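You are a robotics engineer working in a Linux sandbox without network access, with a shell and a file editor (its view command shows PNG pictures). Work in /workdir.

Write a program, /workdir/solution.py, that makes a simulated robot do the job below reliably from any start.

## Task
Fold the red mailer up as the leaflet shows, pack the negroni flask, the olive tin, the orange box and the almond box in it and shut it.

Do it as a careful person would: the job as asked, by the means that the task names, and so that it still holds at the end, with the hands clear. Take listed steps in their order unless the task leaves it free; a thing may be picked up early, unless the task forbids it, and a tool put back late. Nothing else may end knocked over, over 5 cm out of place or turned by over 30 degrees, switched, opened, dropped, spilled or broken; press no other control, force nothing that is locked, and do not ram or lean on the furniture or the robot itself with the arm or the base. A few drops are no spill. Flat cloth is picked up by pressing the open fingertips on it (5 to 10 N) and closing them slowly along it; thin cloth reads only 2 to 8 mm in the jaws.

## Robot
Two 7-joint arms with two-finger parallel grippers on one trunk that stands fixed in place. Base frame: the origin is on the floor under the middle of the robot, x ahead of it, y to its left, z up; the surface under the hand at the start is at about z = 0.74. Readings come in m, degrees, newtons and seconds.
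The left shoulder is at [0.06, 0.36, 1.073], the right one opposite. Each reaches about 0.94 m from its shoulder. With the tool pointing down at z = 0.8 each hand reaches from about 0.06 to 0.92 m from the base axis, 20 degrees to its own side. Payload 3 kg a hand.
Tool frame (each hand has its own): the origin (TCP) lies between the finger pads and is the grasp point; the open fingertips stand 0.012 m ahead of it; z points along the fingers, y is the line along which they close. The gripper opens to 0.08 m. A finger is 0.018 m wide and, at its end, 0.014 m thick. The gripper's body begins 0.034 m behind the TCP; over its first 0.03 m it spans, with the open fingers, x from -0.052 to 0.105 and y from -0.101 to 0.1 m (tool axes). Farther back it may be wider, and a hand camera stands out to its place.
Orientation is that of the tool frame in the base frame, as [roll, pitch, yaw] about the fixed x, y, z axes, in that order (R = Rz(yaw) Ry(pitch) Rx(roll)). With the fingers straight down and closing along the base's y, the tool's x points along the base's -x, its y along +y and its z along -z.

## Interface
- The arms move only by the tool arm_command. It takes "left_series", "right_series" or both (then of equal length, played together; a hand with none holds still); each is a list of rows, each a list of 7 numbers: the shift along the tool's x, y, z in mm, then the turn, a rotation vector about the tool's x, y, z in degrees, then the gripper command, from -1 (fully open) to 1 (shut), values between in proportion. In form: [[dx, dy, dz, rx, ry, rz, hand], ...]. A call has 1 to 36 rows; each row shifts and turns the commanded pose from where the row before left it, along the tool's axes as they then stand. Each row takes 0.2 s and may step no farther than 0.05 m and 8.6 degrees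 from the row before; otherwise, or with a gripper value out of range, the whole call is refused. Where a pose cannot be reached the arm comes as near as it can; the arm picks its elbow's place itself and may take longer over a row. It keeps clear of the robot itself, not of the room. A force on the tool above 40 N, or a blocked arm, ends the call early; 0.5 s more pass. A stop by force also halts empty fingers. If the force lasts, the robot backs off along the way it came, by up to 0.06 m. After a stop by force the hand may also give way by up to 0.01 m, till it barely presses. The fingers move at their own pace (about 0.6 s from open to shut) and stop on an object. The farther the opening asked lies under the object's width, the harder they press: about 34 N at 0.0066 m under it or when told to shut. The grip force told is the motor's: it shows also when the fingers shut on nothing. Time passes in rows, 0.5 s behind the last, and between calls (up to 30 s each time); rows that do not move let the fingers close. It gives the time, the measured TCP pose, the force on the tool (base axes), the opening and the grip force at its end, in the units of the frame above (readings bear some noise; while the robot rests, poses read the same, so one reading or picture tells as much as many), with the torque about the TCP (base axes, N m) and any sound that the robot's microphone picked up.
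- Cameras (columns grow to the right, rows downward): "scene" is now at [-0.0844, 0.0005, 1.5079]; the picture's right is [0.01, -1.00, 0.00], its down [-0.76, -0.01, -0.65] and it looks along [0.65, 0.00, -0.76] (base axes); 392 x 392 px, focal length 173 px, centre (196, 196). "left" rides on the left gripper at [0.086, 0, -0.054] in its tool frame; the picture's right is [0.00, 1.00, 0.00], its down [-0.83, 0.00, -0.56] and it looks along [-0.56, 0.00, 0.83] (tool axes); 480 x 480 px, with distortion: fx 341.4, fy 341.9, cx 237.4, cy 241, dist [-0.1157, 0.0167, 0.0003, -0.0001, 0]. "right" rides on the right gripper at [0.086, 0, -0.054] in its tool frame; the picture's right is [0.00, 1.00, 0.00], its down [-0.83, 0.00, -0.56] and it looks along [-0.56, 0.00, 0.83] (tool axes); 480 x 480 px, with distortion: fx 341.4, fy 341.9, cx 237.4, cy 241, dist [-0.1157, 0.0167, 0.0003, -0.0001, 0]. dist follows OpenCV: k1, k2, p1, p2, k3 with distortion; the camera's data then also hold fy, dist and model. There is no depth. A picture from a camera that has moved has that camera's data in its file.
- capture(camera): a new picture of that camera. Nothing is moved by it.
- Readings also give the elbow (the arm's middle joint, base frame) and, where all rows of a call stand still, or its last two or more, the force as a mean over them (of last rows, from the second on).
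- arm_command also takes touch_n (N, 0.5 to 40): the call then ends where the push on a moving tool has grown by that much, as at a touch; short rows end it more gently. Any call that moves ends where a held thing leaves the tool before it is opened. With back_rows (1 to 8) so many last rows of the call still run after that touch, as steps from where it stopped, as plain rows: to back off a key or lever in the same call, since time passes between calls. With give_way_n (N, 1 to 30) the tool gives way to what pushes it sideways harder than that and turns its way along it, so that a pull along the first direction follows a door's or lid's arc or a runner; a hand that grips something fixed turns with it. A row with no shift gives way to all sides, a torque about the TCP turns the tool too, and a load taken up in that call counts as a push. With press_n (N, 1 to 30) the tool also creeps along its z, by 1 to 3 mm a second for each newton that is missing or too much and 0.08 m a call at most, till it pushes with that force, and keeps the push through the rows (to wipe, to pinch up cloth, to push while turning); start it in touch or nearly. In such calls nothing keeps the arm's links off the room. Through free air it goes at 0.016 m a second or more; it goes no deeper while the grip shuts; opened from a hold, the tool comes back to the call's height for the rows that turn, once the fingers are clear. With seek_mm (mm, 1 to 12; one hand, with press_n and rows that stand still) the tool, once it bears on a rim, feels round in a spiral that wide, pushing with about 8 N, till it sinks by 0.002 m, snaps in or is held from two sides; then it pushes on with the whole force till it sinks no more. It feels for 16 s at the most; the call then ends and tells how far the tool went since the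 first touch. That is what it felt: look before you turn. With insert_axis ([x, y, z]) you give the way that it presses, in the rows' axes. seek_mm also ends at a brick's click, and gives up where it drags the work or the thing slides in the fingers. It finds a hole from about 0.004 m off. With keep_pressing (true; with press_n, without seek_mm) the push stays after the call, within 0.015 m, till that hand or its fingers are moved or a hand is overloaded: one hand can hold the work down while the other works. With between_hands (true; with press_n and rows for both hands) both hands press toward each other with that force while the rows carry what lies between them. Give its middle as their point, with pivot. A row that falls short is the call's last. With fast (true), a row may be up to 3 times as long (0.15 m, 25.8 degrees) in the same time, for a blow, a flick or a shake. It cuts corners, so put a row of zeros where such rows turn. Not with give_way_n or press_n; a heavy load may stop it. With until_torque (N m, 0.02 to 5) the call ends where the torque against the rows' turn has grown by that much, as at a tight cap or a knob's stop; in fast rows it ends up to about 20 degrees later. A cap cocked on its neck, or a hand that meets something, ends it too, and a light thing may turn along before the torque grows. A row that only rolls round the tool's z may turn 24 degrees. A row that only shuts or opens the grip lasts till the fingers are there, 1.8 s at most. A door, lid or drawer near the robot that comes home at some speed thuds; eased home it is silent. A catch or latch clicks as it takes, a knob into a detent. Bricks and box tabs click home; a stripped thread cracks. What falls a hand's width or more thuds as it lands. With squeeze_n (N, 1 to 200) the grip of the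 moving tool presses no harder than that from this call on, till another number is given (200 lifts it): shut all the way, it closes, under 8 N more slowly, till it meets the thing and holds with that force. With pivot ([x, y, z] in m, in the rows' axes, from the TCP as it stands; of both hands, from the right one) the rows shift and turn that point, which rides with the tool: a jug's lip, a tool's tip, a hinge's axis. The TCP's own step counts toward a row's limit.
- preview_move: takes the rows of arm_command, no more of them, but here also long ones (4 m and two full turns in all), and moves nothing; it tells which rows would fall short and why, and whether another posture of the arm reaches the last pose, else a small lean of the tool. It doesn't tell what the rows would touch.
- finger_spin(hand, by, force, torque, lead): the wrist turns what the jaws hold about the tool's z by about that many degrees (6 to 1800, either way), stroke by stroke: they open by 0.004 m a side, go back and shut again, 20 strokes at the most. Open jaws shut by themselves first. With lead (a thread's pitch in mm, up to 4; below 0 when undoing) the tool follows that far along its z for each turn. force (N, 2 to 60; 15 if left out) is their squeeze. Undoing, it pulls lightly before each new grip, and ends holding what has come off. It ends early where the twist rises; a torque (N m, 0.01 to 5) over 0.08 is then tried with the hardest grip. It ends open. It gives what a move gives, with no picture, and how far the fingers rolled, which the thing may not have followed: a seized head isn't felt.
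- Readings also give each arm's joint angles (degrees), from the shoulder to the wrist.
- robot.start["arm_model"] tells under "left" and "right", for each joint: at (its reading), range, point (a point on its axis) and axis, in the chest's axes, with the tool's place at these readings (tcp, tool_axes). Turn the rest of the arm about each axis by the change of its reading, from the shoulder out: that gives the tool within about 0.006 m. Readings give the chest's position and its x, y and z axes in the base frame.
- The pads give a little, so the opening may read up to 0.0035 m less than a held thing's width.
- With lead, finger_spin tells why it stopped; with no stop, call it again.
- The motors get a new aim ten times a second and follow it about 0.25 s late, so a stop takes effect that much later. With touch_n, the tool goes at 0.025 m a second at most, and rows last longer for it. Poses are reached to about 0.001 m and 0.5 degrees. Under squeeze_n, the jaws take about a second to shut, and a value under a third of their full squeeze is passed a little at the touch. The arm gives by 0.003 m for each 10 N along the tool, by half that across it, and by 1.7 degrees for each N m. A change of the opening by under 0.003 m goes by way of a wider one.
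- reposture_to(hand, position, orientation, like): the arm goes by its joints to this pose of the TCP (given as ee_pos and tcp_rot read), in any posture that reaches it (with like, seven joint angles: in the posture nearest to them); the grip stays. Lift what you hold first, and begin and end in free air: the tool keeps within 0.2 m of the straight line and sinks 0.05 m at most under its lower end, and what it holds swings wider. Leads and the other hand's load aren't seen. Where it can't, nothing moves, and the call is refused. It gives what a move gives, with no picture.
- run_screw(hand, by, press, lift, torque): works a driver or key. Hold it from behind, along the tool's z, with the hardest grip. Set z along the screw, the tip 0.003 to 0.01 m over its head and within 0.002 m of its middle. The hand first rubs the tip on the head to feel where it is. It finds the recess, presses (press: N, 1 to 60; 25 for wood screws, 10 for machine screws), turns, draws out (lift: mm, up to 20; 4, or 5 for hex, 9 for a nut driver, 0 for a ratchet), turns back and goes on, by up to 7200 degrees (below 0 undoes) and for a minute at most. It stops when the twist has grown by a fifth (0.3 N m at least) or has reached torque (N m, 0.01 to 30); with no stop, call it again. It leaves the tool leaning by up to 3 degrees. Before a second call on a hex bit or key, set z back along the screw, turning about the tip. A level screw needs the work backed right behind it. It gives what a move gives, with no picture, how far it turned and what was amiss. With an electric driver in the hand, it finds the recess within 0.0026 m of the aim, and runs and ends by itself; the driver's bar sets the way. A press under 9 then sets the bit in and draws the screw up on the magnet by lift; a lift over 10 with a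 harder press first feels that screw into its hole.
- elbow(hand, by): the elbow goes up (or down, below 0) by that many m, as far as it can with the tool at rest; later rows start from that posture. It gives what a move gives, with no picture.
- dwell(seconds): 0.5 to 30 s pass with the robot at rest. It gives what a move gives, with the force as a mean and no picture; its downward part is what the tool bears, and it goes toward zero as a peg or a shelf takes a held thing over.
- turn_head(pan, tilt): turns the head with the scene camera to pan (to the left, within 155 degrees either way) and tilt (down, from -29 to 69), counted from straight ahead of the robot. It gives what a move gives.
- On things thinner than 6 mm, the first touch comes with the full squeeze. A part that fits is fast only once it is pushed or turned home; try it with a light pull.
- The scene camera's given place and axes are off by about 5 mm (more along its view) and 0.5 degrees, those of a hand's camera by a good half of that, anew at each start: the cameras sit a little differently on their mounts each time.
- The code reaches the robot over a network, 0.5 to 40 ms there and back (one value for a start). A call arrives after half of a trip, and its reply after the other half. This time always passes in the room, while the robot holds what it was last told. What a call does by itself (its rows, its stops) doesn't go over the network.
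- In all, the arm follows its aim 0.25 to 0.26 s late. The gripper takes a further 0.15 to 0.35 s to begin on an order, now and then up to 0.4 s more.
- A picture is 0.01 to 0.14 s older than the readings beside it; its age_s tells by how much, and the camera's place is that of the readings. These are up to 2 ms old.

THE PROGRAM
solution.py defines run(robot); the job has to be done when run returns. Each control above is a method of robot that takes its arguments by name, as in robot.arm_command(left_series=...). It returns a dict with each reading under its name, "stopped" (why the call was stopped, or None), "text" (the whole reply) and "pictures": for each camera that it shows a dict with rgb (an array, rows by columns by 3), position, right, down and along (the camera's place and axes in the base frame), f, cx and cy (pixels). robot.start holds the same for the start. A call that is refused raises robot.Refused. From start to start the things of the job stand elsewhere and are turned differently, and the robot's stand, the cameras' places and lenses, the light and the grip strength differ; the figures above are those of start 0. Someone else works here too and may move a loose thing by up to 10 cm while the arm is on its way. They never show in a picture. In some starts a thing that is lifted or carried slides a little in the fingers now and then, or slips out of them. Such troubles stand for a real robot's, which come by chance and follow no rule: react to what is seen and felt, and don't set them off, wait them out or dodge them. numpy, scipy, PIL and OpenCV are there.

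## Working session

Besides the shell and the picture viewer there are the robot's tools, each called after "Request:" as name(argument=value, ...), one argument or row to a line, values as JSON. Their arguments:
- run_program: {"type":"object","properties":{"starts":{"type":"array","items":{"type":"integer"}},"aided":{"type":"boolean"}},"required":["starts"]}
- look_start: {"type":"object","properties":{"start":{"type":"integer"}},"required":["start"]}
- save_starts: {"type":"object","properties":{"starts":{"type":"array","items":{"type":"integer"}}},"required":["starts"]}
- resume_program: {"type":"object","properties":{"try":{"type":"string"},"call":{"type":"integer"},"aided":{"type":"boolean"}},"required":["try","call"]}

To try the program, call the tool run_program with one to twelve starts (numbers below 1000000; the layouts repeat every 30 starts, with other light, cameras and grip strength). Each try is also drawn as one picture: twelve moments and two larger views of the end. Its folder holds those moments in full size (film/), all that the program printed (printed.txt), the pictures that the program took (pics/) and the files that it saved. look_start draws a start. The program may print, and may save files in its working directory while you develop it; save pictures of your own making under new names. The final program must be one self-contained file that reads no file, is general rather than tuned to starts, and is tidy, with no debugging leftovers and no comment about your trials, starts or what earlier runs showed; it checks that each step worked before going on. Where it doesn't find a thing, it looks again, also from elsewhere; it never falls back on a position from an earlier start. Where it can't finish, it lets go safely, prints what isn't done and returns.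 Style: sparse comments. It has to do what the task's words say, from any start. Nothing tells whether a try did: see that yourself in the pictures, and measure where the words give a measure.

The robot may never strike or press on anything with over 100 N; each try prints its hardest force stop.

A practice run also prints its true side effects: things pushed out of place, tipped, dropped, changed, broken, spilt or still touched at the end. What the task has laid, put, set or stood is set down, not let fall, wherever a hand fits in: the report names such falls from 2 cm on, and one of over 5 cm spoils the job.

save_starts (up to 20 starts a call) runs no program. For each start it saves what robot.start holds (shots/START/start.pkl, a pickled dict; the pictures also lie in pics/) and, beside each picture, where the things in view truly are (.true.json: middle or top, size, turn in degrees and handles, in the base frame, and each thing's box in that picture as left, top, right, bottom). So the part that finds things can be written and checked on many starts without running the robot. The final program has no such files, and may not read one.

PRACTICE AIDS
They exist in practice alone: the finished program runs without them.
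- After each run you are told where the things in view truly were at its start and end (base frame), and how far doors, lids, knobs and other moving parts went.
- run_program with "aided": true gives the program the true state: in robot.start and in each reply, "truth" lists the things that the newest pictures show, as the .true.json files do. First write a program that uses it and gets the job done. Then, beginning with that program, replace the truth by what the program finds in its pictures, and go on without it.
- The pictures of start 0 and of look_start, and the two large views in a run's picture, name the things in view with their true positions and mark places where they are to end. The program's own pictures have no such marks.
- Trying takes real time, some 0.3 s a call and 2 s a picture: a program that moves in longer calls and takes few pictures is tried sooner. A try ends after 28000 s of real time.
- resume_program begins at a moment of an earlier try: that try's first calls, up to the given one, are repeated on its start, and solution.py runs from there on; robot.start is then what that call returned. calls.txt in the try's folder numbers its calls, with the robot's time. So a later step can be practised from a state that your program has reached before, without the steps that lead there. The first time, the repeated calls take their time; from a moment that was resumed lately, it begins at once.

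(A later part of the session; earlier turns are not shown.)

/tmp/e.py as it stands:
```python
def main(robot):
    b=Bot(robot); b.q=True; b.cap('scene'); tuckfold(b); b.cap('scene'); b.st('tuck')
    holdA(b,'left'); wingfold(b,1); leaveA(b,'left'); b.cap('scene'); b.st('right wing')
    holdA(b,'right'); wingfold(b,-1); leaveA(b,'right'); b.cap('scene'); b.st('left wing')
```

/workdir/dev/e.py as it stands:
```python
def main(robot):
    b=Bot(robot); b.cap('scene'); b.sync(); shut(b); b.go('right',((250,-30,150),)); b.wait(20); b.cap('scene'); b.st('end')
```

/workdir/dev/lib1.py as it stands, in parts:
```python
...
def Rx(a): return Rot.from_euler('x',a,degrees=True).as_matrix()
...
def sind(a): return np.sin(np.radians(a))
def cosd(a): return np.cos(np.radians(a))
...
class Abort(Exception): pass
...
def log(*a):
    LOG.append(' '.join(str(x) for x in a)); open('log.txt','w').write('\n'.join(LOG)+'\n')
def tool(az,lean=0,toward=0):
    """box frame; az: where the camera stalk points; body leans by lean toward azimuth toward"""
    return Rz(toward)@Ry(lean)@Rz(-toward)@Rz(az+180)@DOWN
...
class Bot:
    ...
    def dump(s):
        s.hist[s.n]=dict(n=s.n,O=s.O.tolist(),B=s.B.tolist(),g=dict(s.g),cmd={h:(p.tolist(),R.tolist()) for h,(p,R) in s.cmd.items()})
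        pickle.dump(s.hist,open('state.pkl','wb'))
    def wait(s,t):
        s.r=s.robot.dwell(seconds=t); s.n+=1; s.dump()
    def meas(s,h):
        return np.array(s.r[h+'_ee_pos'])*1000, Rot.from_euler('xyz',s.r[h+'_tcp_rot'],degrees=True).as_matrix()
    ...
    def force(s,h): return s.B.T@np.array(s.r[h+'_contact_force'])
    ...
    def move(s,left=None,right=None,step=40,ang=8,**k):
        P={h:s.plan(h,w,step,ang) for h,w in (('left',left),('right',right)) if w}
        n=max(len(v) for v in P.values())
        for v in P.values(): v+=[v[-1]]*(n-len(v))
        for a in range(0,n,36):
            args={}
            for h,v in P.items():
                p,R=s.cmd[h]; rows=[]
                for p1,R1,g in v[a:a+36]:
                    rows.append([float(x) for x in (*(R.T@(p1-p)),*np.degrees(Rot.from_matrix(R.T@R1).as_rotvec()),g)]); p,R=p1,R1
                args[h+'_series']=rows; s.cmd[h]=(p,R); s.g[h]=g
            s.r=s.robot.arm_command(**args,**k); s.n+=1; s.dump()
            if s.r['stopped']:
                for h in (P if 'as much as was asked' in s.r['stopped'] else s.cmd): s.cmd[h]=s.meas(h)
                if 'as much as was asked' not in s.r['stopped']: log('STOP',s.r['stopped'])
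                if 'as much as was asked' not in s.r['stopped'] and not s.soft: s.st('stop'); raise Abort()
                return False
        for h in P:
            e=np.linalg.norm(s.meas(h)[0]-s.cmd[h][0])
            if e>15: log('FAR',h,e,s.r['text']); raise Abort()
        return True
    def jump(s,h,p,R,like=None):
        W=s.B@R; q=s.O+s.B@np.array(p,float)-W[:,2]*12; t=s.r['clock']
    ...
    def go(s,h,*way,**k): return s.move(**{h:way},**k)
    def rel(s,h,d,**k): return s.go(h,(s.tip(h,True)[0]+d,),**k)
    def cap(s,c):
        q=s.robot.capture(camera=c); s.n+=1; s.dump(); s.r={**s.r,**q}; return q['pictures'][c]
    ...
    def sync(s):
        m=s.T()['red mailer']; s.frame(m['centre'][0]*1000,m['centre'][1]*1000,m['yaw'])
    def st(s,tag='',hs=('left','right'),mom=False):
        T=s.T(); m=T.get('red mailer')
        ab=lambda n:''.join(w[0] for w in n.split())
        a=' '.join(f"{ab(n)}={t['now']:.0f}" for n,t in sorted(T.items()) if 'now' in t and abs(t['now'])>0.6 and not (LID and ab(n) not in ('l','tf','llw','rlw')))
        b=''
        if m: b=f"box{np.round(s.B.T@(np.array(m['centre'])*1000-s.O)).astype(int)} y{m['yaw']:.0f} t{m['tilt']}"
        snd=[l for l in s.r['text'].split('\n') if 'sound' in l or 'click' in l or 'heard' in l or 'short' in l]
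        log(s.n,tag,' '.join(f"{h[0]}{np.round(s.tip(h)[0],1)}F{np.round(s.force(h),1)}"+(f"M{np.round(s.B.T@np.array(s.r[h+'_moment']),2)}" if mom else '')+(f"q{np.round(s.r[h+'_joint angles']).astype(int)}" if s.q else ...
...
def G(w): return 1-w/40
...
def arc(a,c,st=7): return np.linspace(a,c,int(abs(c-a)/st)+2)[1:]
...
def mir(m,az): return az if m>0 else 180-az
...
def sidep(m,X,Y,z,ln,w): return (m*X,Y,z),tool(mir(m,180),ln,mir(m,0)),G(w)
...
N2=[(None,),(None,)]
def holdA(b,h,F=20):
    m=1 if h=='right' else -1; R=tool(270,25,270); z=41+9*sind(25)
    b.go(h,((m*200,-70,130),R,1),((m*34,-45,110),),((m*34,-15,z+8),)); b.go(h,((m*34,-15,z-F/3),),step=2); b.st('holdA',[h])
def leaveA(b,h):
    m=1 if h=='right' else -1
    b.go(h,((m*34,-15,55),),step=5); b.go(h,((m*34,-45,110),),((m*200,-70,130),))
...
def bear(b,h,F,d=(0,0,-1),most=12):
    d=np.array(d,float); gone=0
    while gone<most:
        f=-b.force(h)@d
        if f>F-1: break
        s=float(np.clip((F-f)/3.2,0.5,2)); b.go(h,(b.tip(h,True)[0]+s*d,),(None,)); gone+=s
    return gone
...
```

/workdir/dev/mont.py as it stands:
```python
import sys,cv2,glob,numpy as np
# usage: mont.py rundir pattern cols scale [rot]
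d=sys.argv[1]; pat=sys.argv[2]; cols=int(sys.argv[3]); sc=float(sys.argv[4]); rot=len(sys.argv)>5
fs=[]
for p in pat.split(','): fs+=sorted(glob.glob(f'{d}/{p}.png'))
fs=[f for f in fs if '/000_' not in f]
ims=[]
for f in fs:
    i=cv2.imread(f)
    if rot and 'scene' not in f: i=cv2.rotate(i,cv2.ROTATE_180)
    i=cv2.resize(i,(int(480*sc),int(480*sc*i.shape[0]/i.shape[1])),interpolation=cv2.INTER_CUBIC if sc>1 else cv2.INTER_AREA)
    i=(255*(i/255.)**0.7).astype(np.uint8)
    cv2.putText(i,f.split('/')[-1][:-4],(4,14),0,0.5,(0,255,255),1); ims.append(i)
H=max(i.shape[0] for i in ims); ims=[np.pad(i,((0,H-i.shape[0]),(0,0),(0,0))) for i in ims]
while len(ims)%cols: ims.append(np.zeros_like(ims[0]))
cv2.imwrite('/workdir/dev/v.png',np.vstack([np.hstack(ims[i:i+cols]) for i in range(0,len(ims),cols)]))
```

Request:
resume_program(
  try="059_start11",
  call=292,
  aided=true,
)

```text
start 11: the program ran to its end; ended at 559 s after 23 calls; force stops 0; side effects: none; picture: runs/063_start11/film.png
truly, at the start (base frame, m): red mailer middle [0.482, -0.016, 0.741], turned -97.0 degrees; negroni flask middle [0.531, 0.361, 0.749], turned -60.0 degrees; red mailer inside top [0.486, -0.017, 0.743], turned -97.0 degrees; olive tin middle [0.663, 0.245, 0.749], turned -61.0 degrees; orange box middle [0.517, -0.364, 0.749], turned -146.0 degrees; almond box middle [0.693, -0.383, 0.75], turned -96.0 degrees; red mailer right back ear middle [0.554, -0.147, 0.741], turned to 0.0 degrees (shut 90.0, open 0.0); red mailer right lid wing middle [0.645, -0.145, 0.741], turned to 0.0 degrees (shut 90.0, open 0.0); red mailer left inner wall middle [0.505, 0.175, 0.741], turned to 0.0 degrees (shut 90.0, open 0.0); red mailer left wall top middle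 [0.501, 0.143, 0.741], turned to 0.0 degrees (shut 90.0, open 0.0); red mailer right inner wall middle [0.459, -0.208, 0.741], turned to 0.0 degrees (shut 90.0, open 0.0); red mailer right wall top middle [0.463, -0.176, 0.741], turned to 0.0 degrees (shut 90.0, open 0.0); red mailer left back ear middle [0.583, 0.093, 0.741], turned to 0.0 degrees (shut 90.0, open 0.0); red mailer right outer wall middle [0.467, -0.144, 0.741], turned to -0.0 degrees (shut 90.0, open 0.0); red mailer left outer wall middle [0.497, 0.111, 0.741], turned to -0.0 degrees (shut 90.0, open 0.0); red mailer left lid wing middle [0.67, 0.07, 0.741], turned to 0.0 degrees (shut 90.0, open 0.0)
truly, at the end (base frame, m): red mailer middle [0.616, -0.005, 0.741], turned -90.0 degrees; negroni flask middle [0.621, 0.026, 0.752], turned 3.0 degrees; red mailer inside top [0.62, -0.005, 0.743], turned -90.0 degrees; olive tin middle [0.62, 0.027, 0.771], turned 2.0 degrees; orange box middle [0.623, -0.039, 0.752], turned -178.0 degrees; almond box middle [0.628, -0.042, 0.771], turned -177.0 degrees; red mailer left wall top middle [0.616, 0.09, 0.8], turned to 90.6 degrees (shut 90.0, open 0.0); red mailer left lid wing middle [0.616, 0.08, 0.817], turned to 94.3 degrees (shut 90.0, open 0.0); red mailer left outer wall middle [0.616, 0.093, 0.771], turned to 89.5 degrees (shut 90.0, open 0.0); red mailer left inner wall middle [0.616, 0.086, 0.771], turned to 88.7 degrees (shut 90.0, open 0.0); red mailer right lid wing middle [0.616, -0.091, 0.817], turned to 94.0 degrees (shut 90.0, open 0.0); red mailer right wall top middle [0.616, -0.101, 0.801], turned to 86.3 degrees (shut 90.0, open 0.0); red mailer right front ear middle [0.583, -0.101, 0.77], turned to 89.5 degrees (shut 90.0,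 open 0.0); red mailer right outer wall middle [0.616, -0.104, 0.771], turned to 89.5 degrees (shut 90.0, open 0.0); red mailer right inner wall middle [0.616, -0.097, 0.772], turned to 93.0 degrees (shut 90.0, open 0.0); red mailer tuck flap middle [0.569, -0.005, 0.844], turned to 95.1 degrees (shut 90.0, open 0.0)
truly, parts that move: red mailer right back ear turns from 90 (shut) to 0 (open) degrees: 0 at the start, 0 to 0 on the way, 0 at the end; red mailer right lid wing turns from 90 (shut) to 0 (open) degrees: 0 at the start, 0 to 94 on the way, 94 at the end; red mailer left inner wall turns from 90 (shut) to 0 (open) degrees: 0 at the start, 0 to 88.7 on the way, 88.7 at the end; red mailer left wall top turns from 90 (shut) to 0 (open) degrees: 0 at the start, 0 to 90.6 on the way, 90.6 at the end; red mailer right inner wall turns from 90 (shut) to 0 (open) degrees: 0 at the start, 0 to 93 on the way, 93 at the end; red mailer right wall top turns from 90 (shut) to 0 (open) degrees: 0 at the start, 0 to 86.3 on the way, 86.3 at the end; red mailer left back ear turns from 90 (shut) to 0 (open) degrees: 0 at the start, 0 to 0 on the way, 0 at the end; red mailer right outer wall turns from 90 (shut) to 0 (open) degrees: -0 at the start, -0 to 89.5 on the way, 89.5 at the end
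```

```bash
cd /workdir; dev/lg; python3 dev/mont.py $(ls -d runs/* | tail -1) 'pics/*right' 4 0.9
```

```text
22:33:27
err [4.66637938 -0.46800314 -2.1959572]
d 3.34375
298 corner r[31.1 60.9 178.7]F[-2.4 -0.3 7.6] box[1 1 2] y-90 t0 llw=94 rlw=94 tf=95
299 20 r[30.7 23.3 173.1]F[0.1 -2.3 9.1] box[1 1 1] y-90 t0 llw=94 l=18 rlw=94 tf=96
300 40 r[31.6 -13.8 153.]F[0.3 -0.3 4.3] box[2 3 1] y-90 t0 llw=94 l=40 rlw=94 tf=96
301 57 r[31.6 -36.9 126.1]F[-0.9 -0.8 3.5] box[2 4 1] y-89 t0 llw=94 l=59 rlw=94 tf=95
303 pushed l[-63.9 -60. 85.]F[-0. -1.4 -0.5] r[31.8 -36.7 125.4]F[0.6 0.1 2.] box[4 5 1] y-90 t0 llw=94 l=59 rlw=94 tf=105
304 71 l[-64. -61.4 73.4]F[0.6 -1.1 0.] r[30.7 -48.6 100.]F[-0.5 0.5 1.1] box[4 7 1] y-90 t0 llw=94 l=73 rlw=94 tf=100
305 left off r[31. -48.7 100.5]F[0.9 -0.4 1.3] box[4 7 1] y-90 t0 llw=94 l=73 rlw=94 tf=100
306 88 r[31.2 -55. 67.5]F[-0.6 -1.4 1.1] box[5 7 1] y-90 t0 llw=94 l=89 rlw=94 tf=95
307 90 r[31.2 -55.1 63.2]F[-0.6 0.1 0.9] box[5 7 1] y-90 t0 llw=94 l=91 rlw=94 tf=94
308 91.5 r[31.2 -54.4 62.8]F[0.6 -2.2 8.4] box[4 7 1] y-90 t0 llw=94 l=92 rlw=94 tf=94
309 93 r[31.2 -54.3 62.6]F[1.3 -3.6 14.] box[4 7 1] y-90 t0 llw=94 l=92 rlw=94 tf=94
310 up r[31.4 -54.1 72.8]F[0.2 1.1 0.4] box[4 7 1] y-90 t0 llw=94 l=87 rlw=94 tf=94
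312 up r[32.5 -54.7 132.8]F[-0.1 -0.6 0.5] box[4 7 1] y-90 t0 llw=94 l=56 rlw=94 tf=95
315 end l[-199.1 -94.1 100.6]F[-0. -0.7 0.1] r[246.5 -31.5 151.4]F[0.2 0.1 0.8] box[4 7 1] y-90 t0 llw=94 rlw=94 tf=95
```

```bash
cd /workdir; cat >> dev/lib1.py <<'E'
def flappath(th,gap,r=38):
    """(along the open flap, Y of the hand's middle) for the front finger folding a lid flap to th"""
    a=r*cosd(th)+1.5*sind(th); y=57.5-r*sind(th)+1.5*cosd(th)
    return a,y+gap/2+np.interp(th,[70,95],[14,3])
def tuckfold(b,m=1,top=98,gap=52):
    h,o=('right','left') if m>0 else ('left','right'); S=lambda X,w,z=130: sidep(-m,X,57.5,z,75,w)
    def V(th,up=0):
        a,y=flappath(th,gap); return ((-66*m,y,173+a+up),tool(mir(m,0)),G(gap))
    b.move(**{o:[S(220,40),S(110,40)],h:[((200*m,0,255),tool(mir(m,0)),G(gap)),V(-20,45),V(-20)]}); b.go(o,S(110,12),(None,None,1),*N2,S(110,0,126.5)); b.st('held')
    b.go(h,*[V(t) for t in arc(-20,50,7)]); b.st('50')
    b.go(h,*[V(t) for t in arc(50,top,6)]); b.st(top)
    b.go(h,*[V(t) for t in arc(top,40,12)],V(40,45),((200*m,-20,250),)); b.st('out')
    b.go(o,S(110,40),*N2,S(220,40))
def wingfold(b,m,gap=54):
    h='right' if m>0 else 'left'; S=lambda X,Y,w=gap: sidep(m,X,Y,122,70,w)
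    def V(th): a,y=flappath(th,gap); return S(90+a,y)
    b.go(h,S(220,30),S(190,112),V(-20)); b.st('behind',[h])
    b.go(h,*[V(t) for t in arc(-20,50,7)]); b.st('50',[h])
    b.go(h,*[V(t) for t in arc(50,95,7)]); b.st('95',[h])
    b.go(h,S(56,56),step=5); b.st('138',[h])
    b.go(h,S(56,56,30),*N2,(None,None,1),*N2,*N2); b.st('flat',[h]); log(b.r[h+'_grip_width'])
    b.go(h,S(56,56,70),*N2,S(130,56,70),S(220,30,70)); b.st('out',[h])
def shut(b,m=1,lam=10,gap=50):
    h,o=('left','right') if m>0 else ('right','left'); I=np.interp
    R=Rx(lam)@tool(mir(m,180),12,mir(m,180)); f=np.array([0,-cosd(lam),-sind(lam)])
    def P(a,th,r):
        t=a+th; y=59-114.3*sind(a)-r*sind(t)+1.5*cosd(t); z=60.2+114.3*cosd(a)+r*cosd(t)+1.5*sind(t)
        return np.array([58*m,y,z+1.9])-gap/2*f,R,G(gap)
    Q=lambda a: P(a,I(a,[0,30,55,66,78],[92,98,110,110,104]),I(a,[0,30,60,78],[30,36,36,20]))
    S=lambda X,Y,z: sidep(m,X,Y,z,65,0)
    b.move(**{h:[((-200*m,-30,230),R,G(gap)),(Q(0)[0]+[0,0,55],)],o:[S(220,30,90),S(170,85,50),S(85,85,45),S(85,80,45)]}); b.st('ready')
    b.go(h,Q(0),step=5); b.st('on')
    for a,c in ((0,20),(20,40),(40,55),(55,66),(66,78)): b.go(h,*[Q(t) for t in arc(a,c,2.5)]); b.st(c)
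    b.go(h,(None,None,-1),*N2); b.st('opened'); b.cap(h)
    b.rel(h,[0,0,-12],step=2); b.st('down',[h]); bear(b,h,15); b.st('pressed')
    b.rel(h,[0,0,15],step=3); b.st('up',[h]); b.rel(h,[0,0,60]); b.cap(h); b.st('up',[h]); b.go(o,S(85,90,45),S(220,90,60))
E
dev/mk 058 257 <<'E'
def main(robot):
    b=Bot(robot); b.cap('scene'); tuckfold(b); b.cap('scene'); b.st('tuck')
    holdA(b,'left'); wingfold(b,1); leaveA(b,'left')
    holdA(b,'right'); wingfold(b,-1); leaveA(b,'right'); b.cap('scene'); b.st('left wing'); b.sync()
    shut(b); b.go('left',((-250,-30,150),)); b.wait(20); b.cap('scene'); b.st('end')
E
```

```text
(no output)
```

Request:
resume_program(
  try="058_start11",
  call=257,
  aided=true,
)

```text
start 11: the program ran to its end; ended at 553 s after 53 calls; force stops 0; side effects: none; picture: runs/064_start11/film.png
truly, at the start (base frame, m): red mailer middle [0.482, -0.016, 0.741], turned -97.0 degrees; negroni flask middle [0.531, 0.361, 0.749], turned -60.0 degrees; red mailer inside top [0.486, -0.017, 0.743], turned -97.0 degrees; olive tin middle [0.663, 0.245, 0.749], turned -61.0 degrees; orange box middle [0.517, -0.364, 0.749], turned -146.0 degrees; almond box middle [0.693, -0.383, 0.75], turned -96.0 degrees; red mailer right back ear middle [0.554, -0.147, 0.741], turned to 0.0 degrees (shut 90.0, open 0.0); red mailer right lid wing middle [0.645, -0.145, 0.741], turned to 0.0 degrees (shut 90.0, open 0.0); red mailer left inner wall middle [0.505, 0.175, 0.741], turned to 0.0 degrees (shut 90.0, open 0.0); red mailer left wall top middle [0.501, 0.143, 0.741], turned to 0.0 degrees (shut 90.0, open 0.0); red mailer right inner wall middle [0.459, -0.208, 0.741], turned to 0.0 degrees (shut 90.0, open 0.0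); red mailer right wall top middle [0.463, -0.176, 0.741], turned to 0.0 degrees (shut 90.0, open 0.0); red mailer left back ear middle [0.583, 0.093, 0.741], turned to 0.0 degrees (shut 90.0, open 0.0); red mailer right outer wall middle [0.467, -0.144, 0.741], turned to -0.0 degrees (shut 90.0, open 0.0); red mailer left outer wall middle [0.497, 0.111, 0.741], turned to -0.0 degrees (shut 90.0, open 0.0); red mailer left lid wing middle [0.67, 0.07, 0.741], turned to 0.0 degrees (shut 90.0, open 0.0)
truly, at the end (base frame, m): red mailer middle [0.619, 0.008, 0.741], turned -97.0 degrees; red mailer inside top [0.623, 0.007, 0.743], turned -97.0 degrees; olive tin middle [0.632, 0.04, 0.771], turned -6.0 degrees; almond box middle [0.625, -0.028, 0.771], turned 173.0 degrees; red mailer right back ear middle [0.641, -0.091, 0.771], turned to 89.5 degrees (shut 90.0, open 0.0); red mailer right wall top middle [0.607, -0.087, 0.801], turned to 86.5 degrees (shut 90.0, open 0.0); red mailer right outer wall middle [0.607, -0.09, 0.771], turned to 89.5 degrees (shut 90.0, open 0.0); red mailer right lid wing middle [0.609, -0.078, 0.816], turned to 92.3 degrees (shut 90.0, open 0.0); red mailer right inner wall middle [0.608, -0.083, 0.772], turned to 92.8 degrees (shut 90.0, open 0.0); red mailer back wall middle [0.679, 0.0, 0.771], turned to 87.2 degrees (shut 90.0, open 0.0); red mailer lid middle [0.633, 0.006, 0.833], turned to 58.3 degrees (shut 90.0, open 0.0); red mailer tuck flap middle [0.566, 0.014, 0.882], turned to -5.1 degrees (shut 90.0, open 0.0); leaflet middle [0.887, -0.032, 0.873], turned -94.0 degrees; red mailer front wall middle [0.56, 0.015, 0.771], turned to 89.3 degrees (shut 90.0, open 0.0)
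truly, parts that move: red mailer right back ear turns from 90 (shut) to 0 (open) degrees: 0 at the start, 0 to 89.5 on the way, 89.5 at the end; red mailer right lid wing turns from 90 (shut) to 0 (open) degrees: 0 at the start, 0 to 172 on the way, 92.3 at the end; red mailer left inner wall turns from 90 (shut) to 0 (open) degrees: 0 at the start, 0 to 0 on the way, 0 at the end; red mailer left wall top turns from 90 (shut) to 0 (open) degrees: 0 at the start, 0 to 90.8 on the way, 90.6 at the end; red mailer right inner wall turns from 90 (shut) to 0 (open) degrees: 0 at the start, 0 to 92.8 on the way, 92.8 at the end; red mailer right wall top turns from 90 (shut) to 0 (open) degrees: 0 at the start, 0 to 86.5 on the way, 86.5 at the end; red mailer left back ear turns from 90 (shut) to 0 (open) degrees: 0 at the start, 0 to 0 on the way, 0 at the end; red mailer right outer wall turns from 90 (shut) to 0 (open) degrees: -0 at the start, -0 to 89.5 on the way, 89.5 at the end
```

```bash
cd /workdir; dev/lg; python3 dev/mont.py $(ls -d runs/* | tail -1) 'pics/*left' 4 0.9
```

```text
22:42:43
260 held l[-111.2 57.9 130.5]F[-0.6 -0.8 6.5] r[-69.6 112.4 210.2]F[-0.7 -0.7 0.5] box[1 -1 2] y-90 t0 l=1 rlw=2
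261 50 l[-110.9 56.3 130.5]F[-0.5 -4.9 6.2] r[-68.9 71.5 204.7]F[-1.4 4. 4.] box[0 -3 1] y-92 t0 l=2 rlw=2 tf=38
262 98 l[-110.8 56.7 130.5]F[-0.9 -2.4 7.4] r[-69.5 51. 175.4]F[0.2 2.1 5.3] box[-1 -5 2] y-92 t0 llw=1 l=2 rlw=2 tf=92
263 out l[-111. 57.8 130.5]F[-1.1 0.3 5.8] r[196.9 -17.8 251.3]F[-0.3 -0.2 -1.] box[-1 -4 2] y-92 t0 llw=1 l=1 rlw=2 tf=45
265 tuck l[-219.6 58.3 130.7]F[1.1 0.6 0.4] r[197.1 -17.6 251.4]F[0.6 0.6 0.6] box[-1 -4 1] y-92 t0 llw=2 l=1 rlw=2 tf=45
267 holdA l[-33.7 -14.8 44.7]F[-2.1 -2. 17.] box[-1 -4 1] y-92 t0 llw=2 l=1 rlw=2 tf=45
268 behind r[121.1 115.2 122.7]F[0.5 -0.2 -0.7] box[-1 -4 1] y-92 t0 llw=2 l=1 rlw=1 tf=45
269 50 r[113.9 71.4 125.1]F[3.2 1.8 -2.] box[-1 -4 1] y-92 t0 llw=2 l=10 rlw=20 tf=45
270 95 r[89.8 51.6 123.3]F[6.5 3.2 -1.5] box[-1 -5 2] y-92 t0 llw=2 l=12 rlw=94 tf=45
271 138 r[52.3 56. 124.9]F[1. -1. 0.8] box[-3 -4 1] y-92 t0 llw=1 l=-3 rlw=145 tf=45
272 flat r[52.4 56. 124.5]F[0.1 -0.9 -0.8] box[-3 -4 1] y-92 t0 llw=1 l=2 rlw=172 tf=45
0.0065
273 out r[217. 30.4 124.3]F[-0.9 -0. -0.7] box[-3 -4 1] y-92 t0 llw=1 rlw=93 tf=45
277 holdA r[30.7 -13.6 44.5]F[0.9 -2.8 11.] box[-3 -4 1] y-92 t0 llw=1 rlw=92 tf=45
278 behind l[-128. 112.5 119.4]F[0.3 -0.6 0.3] box[-3 -3 1] y-92 t0 llw=1 rlw=92 tf=45
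279 50 l[-118.8 69.2 120.5]F[-3.3 1.4 -0.8] box[-3 -4 1] y-91 t0 llw=38 l=7 rlw=92 tf=45
280 95 l[-90.1 49.3 121.]F[-3.1 0.6 -0.5] box[-3 -4 1] y-91 t0 llw=100 l=7 rlw=92 tf=45
281 138 l[-57. 55.4 121.7]F[-1.2 0.2 -0.7] box[-3 -4 1] y-91 t0 llw=143 l=-2 rlw=92 tf=45
282 flat l[-56.1 55.2 121.5]F[0.5 0.5 0.5] box[-3 -4 1] y-91 t0 llw=172 l=1 rlw=92 tf=45
0.0069
283 out l[-219.3 29.8 121.4]F[-0.3 0.1 0.3] box[-3 -4 1] y-91 t0 llw=93 rlw=92 tf=45
286 left wing l[-218.8 30. 121.2]F[-0.1 -0.4 0.1] r[197.7 -69. 129.6]F[0.3 0.9 -0.4] box[-3 -4 1] y-91 t0 llw=93 rlw=92 tf=45
287 ready l[57.7 54.1 235.]F[-0.6 0.5 -0.3] r[80.9 81.5 45.]F[-0. 0.3 -0.2] box[0 0 1] y-91 t0 llw=93 rlw=92 tf=45
288 on l[58.3 52.8 180.3]F[-0.5 -0.1 -0.6] r[80.8 81.7 44.8]F[-0.2 0.2 -0.2] box[0 0 1] y-91 t0 llw=93 rlw=92 tf=45
289 20 l[58.4 14.2 169.3]F[-2. -2. 16.3] r[80.8 81.4 45.1]F[0. -0.1 -0.4] box[0 0 2] y-91 t0 llw=93 l=14 rlw=92 tf=45
290 40 l[59.5 -13.8 127.3]F[-1.6 -0.8 6.] r[80.8 81.5 44.9]F[-0. 0.1 -1.] box[-1 7 1] y-96 t0 llw=93 l=42 rlw=92 tf=40
291 55 l[59.1 -24.6 106.9]F[-6.4 -17.1 21.6] r[84.1 86.6 46.3]F[1.8 16. -1.4] box[0 8 9] y-96 t7 llw=93 l=66 rlw=92 tf=20
292 66 l[58.8 -30.3 80.3]F[-4.2 -11.7 3.8] r[84.1 85.6 47.9]F[4. 10.3 5.2] box[0 14 2] y-96 t0 llw=93 l=88 rlw=92 tf=-47
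293 78 l[58.8 -32.7 69.6]F[-2.6 -5.8 3.] r[84.1 85.1 47.9]F[3.8 7. 4.6] box[0 14 1] y-96 t0 llw=93 l=92 rlw=92 tf=-50
294 opened l[58.9 -31.9 69.4]F[-1.2 -4.2 1.4] r[83.3 84.1 47.]F[1.8 3.9 4.] box[-1 13 1] y-96 t0 llw=93 l=85 rlw=92 tf=-22
296 down l[58.4 -31.7 58.4]F[-1.6 -4.7 2.9] box[-2 14 1] y-96 t0 l=92 rlw=92 tf=-30
303 pressed l[58.7 -30.5 55.2]F[-2.7 -8.3 14.8] r[83.2 84.2 46.9]F[2.4 6. 2.6] box[-2 14 1] y-96 t0 l=94 rlw=92 tf=-34
304 up l[57.8 -31.9 62.]F[-1.3 -4.4 2.1] box[-2 14 1] y-96 t0 l=90 rlw=92 tf=-28
306 up l[57.5 -30.9 121.3]F[-0.2 -0.2 0.2] box[-4 12 1] y-97 t0 l=59 rlw=92 tf=-5
310 end l[-249.5 -29.2 150.6]F[0.2 -0.3 -0.3] r[217.6 92.2 62.7]F[0.8 0.8 0.2] box[-4 12 1] y-97 t0 l=58 rlw=92 tf=-5
```

```bash
cd /workdir; python3 - <<'E'
s=open('dev/lib1.py').read()
s=s.replace("""            if e>15: log('FAR',h,e,s.r['text']); raise Abort()
""","""            if e>15: log('FAR',h,e,s.r['text']); raise Abort()
            if np.linalg.norm(s.force(h))<1.6 and np.linalg.norm(s.r[h+'_moment'])<0.08: s.cmd[h]=s.meas(h); s.dump()
""")
s=s.replace("def tuckfold(b,m=1,top=98,gap=52):","def tuckfold(b,m=1,top=112,gap=52):")
s=s.replace("S=lambda X,Y,w=gap: sidep(m,X,Y,122,70,w)","S=lambda X,Y,w=gap: sidep(m,X,Y,116,70,w)")
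s=s.replace("Q=lambda a: P(a,I(a,[0,30,55,66,78],[92,98,110,110,104]),I(a,[0,30,60,78],[30,36,36,20]))","Q=lambda a: P(a,I(a,[0,30,55,66,78],[92,98,110,110,104]),I(a,[0,15,60,78],[28,33,33,20]))")
s=s.replace("""o:[S(220,30,90),S(170,85,50),S(85,85,45),S(85,80,45)]}); b.st('ready')""","""o:[S(220,30,90),S(170,90,50),S(85,90,45)]}); b.move(**{h:[(Q(0)[0]+[0,0,45],)],o:[S(85,77,45)]},step=6); b.st('ready')""")
open('dev/lib1.py','w').write(s)
E
cp dev/e.py /tmp/e.py; dev/mk 058 257 < /tmp/e.py
```

```text
(no output)
```

Request:
resume_program(
  try="058_start11",
  call=257,
  aided=true,
)

```text
start 11: the program ran to its end; ended at 517 s after 38 calls; force stops 0; side effects: parcel flap is still touched; parcel right side is still touched; picture: runs/065_start11/film.png
truly, at the start (base frame, m): red mailer middle [0.482, -0.016, 0.741], turned -97.0 degrees; negroni flask middle [0.531, 0.361, 0.749], turned -60.0 degrees; red mailer inside top [0.486, -0.017, 0.743], turned -97.0 degrees; olive tin middle [0.663, 0.245, 0.749], turned -61.0 degrees; orange box middle [0.517, -0.364, 0.749], turned -146.0 degrees; almond box middle [0.693, -0.383, 0.75], turned -96.0 degrees; red mailer right back ear middle [0.554, -0.147, 0.741], turned to 0.0 degrees (shut 90.0, open 0.0); red mailer right lid wing middle [0.645, -0.145, 0.741], turned to 0.0 degrees (shut 90.0, open 0.0); red mailer left inner wall middle [0.505, 0.175, 0.741], turned to 0.0 degrees (shut 90.0, open 0.0); red mailer left wall top middle [0.501, 0.143, 0.741], turned to 0.0 degrees (shut 90.0, open 0.0); red mailer right inner wall middle [0.459, -0.208, 0.741], turned to 0.0 degrees (shut 90.0, open 0.0); red mailer right wall top middle [0.463, -0.176, 0.741],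 turned to 0.0 degrees (shut 90.0, open 0.0); red mailer left back ear middle [0.583, 0.093, 0.741], turned to 0.0 degrees (shut 90.0, open 0.0); red mailer right outer wall middle [0.467, -0.144, 0.741], turned to -0.0 degrees (shut 90.0, open 0.0); red mailer left outer wall middle [0.497, 0.111, 0.741], turned to -0.0 degrees (shut 90.0, open 0.0); red mailer left lid wing middle [0.67, 0.07, 0.741], turned to 0.0 degrees (shut 90.0, open 0.0)
truly, at the end (base frame, m): red mailer middle [0.606, 0.002, 0.741], turned -92.0 degrees; red mailer right back ear middle [0.635, -0.094, 0.769], turned to 89.5 degrees (shut 90.0, open 0.0); red mailer right lid wing middle [0.599, -0.084, 0.791], turned to 93.2 degrees (shut 90.0, open 0.0); red mailer right wall top middle [0.603, -0.093, 0.801], turned to 86.5 degrees (shut 90.0, open 0.0); red mailer tuck flap middle [0.55, 0.004, 0.798], turned to 99.8 degrees (shut 90.0, open 0.0); red mailer lid middle [0.607, 0.002, 0.812], turned to 76.9 degrees (shut 90.0, open 0.0); red mailer right inner wall middle [0.603, -0.089, 0.772], turned to 92.8 degrees (shut 90.0, open 0.0); red mailer right outer wall middle [0.603, -0.097, 0.771], turned to 89.5 degrees (shut 90.0, open 0.0); red mailer front wall middle [0.547, 0.004, 0.771], turned to 89.4 degrees (shut 90.0, open 0.0); red mailer back wall middle [0.664, 0.0, 0.771], turned to 91.3 degrees (shut 90.0, open 0.0); red mailer left lid wing middle [0.604, 0.088, 0.791], turned to 93.4 degrees (shut 90.0, open 0.0); red mailer left wall top middle [0.609, 0.097, 0.8], turned to 90.7 degrees (shut 90.0, open 0.0); red mailer left outer wall middle [0.609, 0.1, 0.771], turned to 89.5 degrees (shut 90.0, open 0.0); leaflet middle [0.887, -0.032, 0.873], turned -94.0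 degrees
truly, parts that move: red mailer right back ear turns from 90 (shut) to 0 (open) degrees: 0 at the start, 0 to 89.5 on the way, 89.5 at the end; red mailer right lid wing turns from 90 (shut) to 0 (open) degrees: 0 at the start, 0 to 172 on the way, 93.2 at the end; red mailer left inner wall turns from 90 (shut) to 0 (open) degrees: 0 at the start, 0 to 0 on the way, 0 at the end; red mailer left wall top turns from 90 (shut) to 0 (open) degrees: 0 at the start, 0 to 90.8 on the way, 90.7 at the end; red mailer right inner wall turns from 90 (shut) to 0 (open) degrees: 0 at the start, 0 to 92.8 on the way, 92.8 at the end; red mailer right wall top turns from 90 (shut) to 0 (open) degrees: 0 at the start, 0 to 86.5 on the way, 86.5 at the end; red mailer left back ear turns from 90 (shut) to 0 (open) degrees: 0 at the start, 0 to 0 on the way, 0 at the end; red mailer right outer wall turns from 90 (shut) to 0 (open) degrees: -0 at the start, -0 to 89.5 on the way, 89.5 at the end
```

```bash
cd /workdir; dev/lg; python3 dev/mont.py $(ls -d runs/* | tail -1) 'pics/*left' 4 0.9
```

```text
22:48:01
260 held l[-109.3 58.6 128.9]F[-0.7 -1.1 6.4] r[-70.1 112.2 210.3]F[-0.7 -0.7 0.5] box[1 -1 2] y-90 t0 rlw=2
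261 50 l[-108.8 56.6 129.]F[-0.5 -6.3 6.2] r[-64.9 71.5 202.5]F[-2.1 5.4 2.8] box[-1 -5 1] y-93 t0 l=2 rlw=2 tf=40
262 112 l[-108.7 58. 128.8]F[0.2 -2. 5.9] r[-65.3 50.9 163.7]F[0.3 0.6 5.] box[-1 -5 2] y-93 t0 llw=2 l=1 rlw=2 tf=112
263 out l[-108.8 58.5 128.8]F[-0.2 0.4 5.3] r[201.1 -19.4 251.9]F[-0.3 -0.7 -0.4] box[-1 -4 2] y-92 t0 llw=1 l=1 rlw=2 tf=56
265 tuck l[-218.1 59.2 129.]F[0.2 -0.8 -0.5] r[201. -19.7 251.7]F[-0.4 -0.1 -0.1] box[-1 -4 1] y-92 t0 llw=1 l=1 rlw=2 tf=56
267 holdA l[-33.9 -14.7 45.]F[-1.7 -0.6 12.4] box[-1 -4 1] y-92 t0 llw=1 l=1 rlw=2 tf=56
268 behind r[125.6 113.3 111.8]F[0.2 -0.7 -0.5] box[-1 -4 1] y-92 t0 llw=1 l=1 rlw=1 tf=56
269 50 r[117.9 68.4 117.3]F[5. 1.9 -1.2] box[-1 -4 1] y-92 t0 llw=1 l=8 rlw=30 tf=56
270 95 r[91.1 48.6 116.7]F[3. 2.2 -0.6] box[-1 -4 1] y-92 t0 llw=1 l=8 rlw=92 tf=56
271 138 r[56.4 53.7 117.2]F[0.2 -1.1 -0.5] box[-1 -4 1] y-92 t0 llw=1 l=-2 rlw=142 tf=56
272 flat r[56.2 55.7 116.3]F[-0.3 -2.1 2.2] box[-1 -4 1] y-92 t0 llw=1 l=3 rlw=172 tf=55
0.0063
273 out r[220.4 28.9 115.6]F[-0.2 -1. -0.1] box[-1 -4 1] y-92 t0 llw=1 rlw=93 tf=55
277 holdA r[34.8 -15.3 44.5]F[1.9 0.6 7.8] box[-1 -4 1] y-92 t0 llw=1 rlw=93 tf=55
278 behind l[-127. 111.7 114.5]F[-0.7 -0. 0.1] box[-1 -4 1] y-92 t0 llw=1 rlw=93 tf=55
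279 50 l[-115.5 70.1 116.8]F[-3.1 1.3 -1.4] box[-1 -5 1] y-92 t0 llw=41 l=6 rlw=93 tf=55
280 95 l[-86.8 50.5 117.2]F[-3.3 0.5 -0.2] box[-1 -6 1] y-92 t0 llw=103 l=6 rlw=93 tf=55
281 138 l[-55.4 55.8 118.1]F[-0.6 -0.6 0.9] box[-1 -6 1] y-92 t0 llw=144 l=-2 rlw=93 tf=55
282 flat l[-55.5 55.7 114.9]F[0. -2.6 0.6] box[-1 -6 1] y-91 t0 llw=172 l=2 rlw=93 tf=55
0.0066
283 out l[-218.8 29.1 115.3]F[-0.1 -0.1 0.] box[-1 -6 1] y-91 t0 llw=94 rlw=93 tf=55
286 left wing l[-218.2 29.7 114.7]F[0.5 -0.1 0.3] r[199.8 -70.7 129.3]F[-0.4 0.3 0.2] box[-1 -6 1] y-91 t0 llw=94 rlw=93
288 ready l[57.7 55.5 226.1]F[-0.5 -0.3 -0.5] r[84.6 76.7 45.8]F[-0.2 -0.4 -0.6] box[0 0 1] y-92 t0 llw=94 rlw=93
289 on l[58.6 54.1 181.4]F[1.3 -1.5 1.6] r[84.5 76.8 45.9]F[1.8 0.2 0.4] box[1 0 2] y-91 t0 llw=94 l=-4 rlw=93
290 20 l[57.5 13.7 161.7]F[-0.2 -0.2 2.6] r[84.5 76.6 45.9]F[-0.7 0.2 0.] box[0 0 1] y-91 t0 llw=94 l=14 rlw=93
291 40 l[58.1 -11.6 130.9]F[-0.8 -0.7 3.5] r[84.5 76.6 45.9]F[-0.1 1.2 -0.4] box[0 0 1] y-91 t0 llw=94 l=31 rlw=93
292 55 l[58.6 -21.1 103.5]F[-0.5 -1.1 5.1] r[84.6 76.7 46.]F[0.5 1.4 0.5] box[0 1 1] y-91 t0 llw=94 l=49 rlw=93
293 66 l[58.5 -26.4 87.7]F[-0.1 -2.9 5.3] r[84.6 76.8 46.]F[0.1 1.3 0.7] box[0 1 1] y-91 t0 llw=94 l=63 rlw=93
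STOP stopped in row 5 (left hand): the held thing left the tool; the commanded pose is now the measured one
294 stop l[58.5 -32. 73.8]F[-0.3 -0.5 0.] r[84.6 76.6 45.8]F[0.8 1.2 -0.4] box[0 1 1] y-92 t0 llw=93 l=77 rlw=93
abortedTraceback (most recent call last):
  File "/workdir/dev/mont.py", line 14, in <module>
    H=max(i.shape[0] for i in ims); ims=[np.pad(i,((0,H-i.shape[0]),(0,0),(0,0))) for i in ims]
ValueError: max() iterable argument is empty
```

```bash
cd /workdir; ls; ls dev; cat dev/mk; cat dev/lg; wc -l dev/lib1.py; cat dev/e.py
```

```text
dev
pics
runs
shots
solution.py
start0
all_a.png
all_b.png
arm.py
e.py
lg
lib0.py
lib1.py
mk
mont.py
rect.py
survey.py
t.py
top.py
v.png
v2.png
#!/bin/bash
# mk [try call] < experiment
cd /workdir; cat > dev/e.py; cat dev/lib1.py > solution.py
if [ -n "$1" ]; then python3 -c "
import pickle,glob
print('RESUME=',pickle.load(open(glob.glob('runs/$1*/state.pkl')[0],'rb'))[$2])" >> solution.py; fi
cat dev/e.py >> solution.py
#!/bin/bash
cd /workdir; date +%T; d=$(ls -d runs/* | tail -1); grep -v -E "^(left_|right_|chest|head|clock)" $d/log.txt | sed -E 's/ +/ /g; s/\[ /[/g; s/ \]/]/g'
506 dev/lib1.py
def main(robot):
    b=Bot(robot); b.cap('scene'); tuckfold(b); b.cap('scene'); b.st('tuck')
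    holdA(b,'left'); wingfold(b,1); leaveA(b,'left')
    holdA(b,'right'); wingfold(b,-1); leaveA(b,'right'); b.cap('scene'); b.st('left wing'); b.sync()
    shut(b); b.go('left',((-250,-30,150),)); b.wait(20); b.cap('scene'); b.st('end')
```

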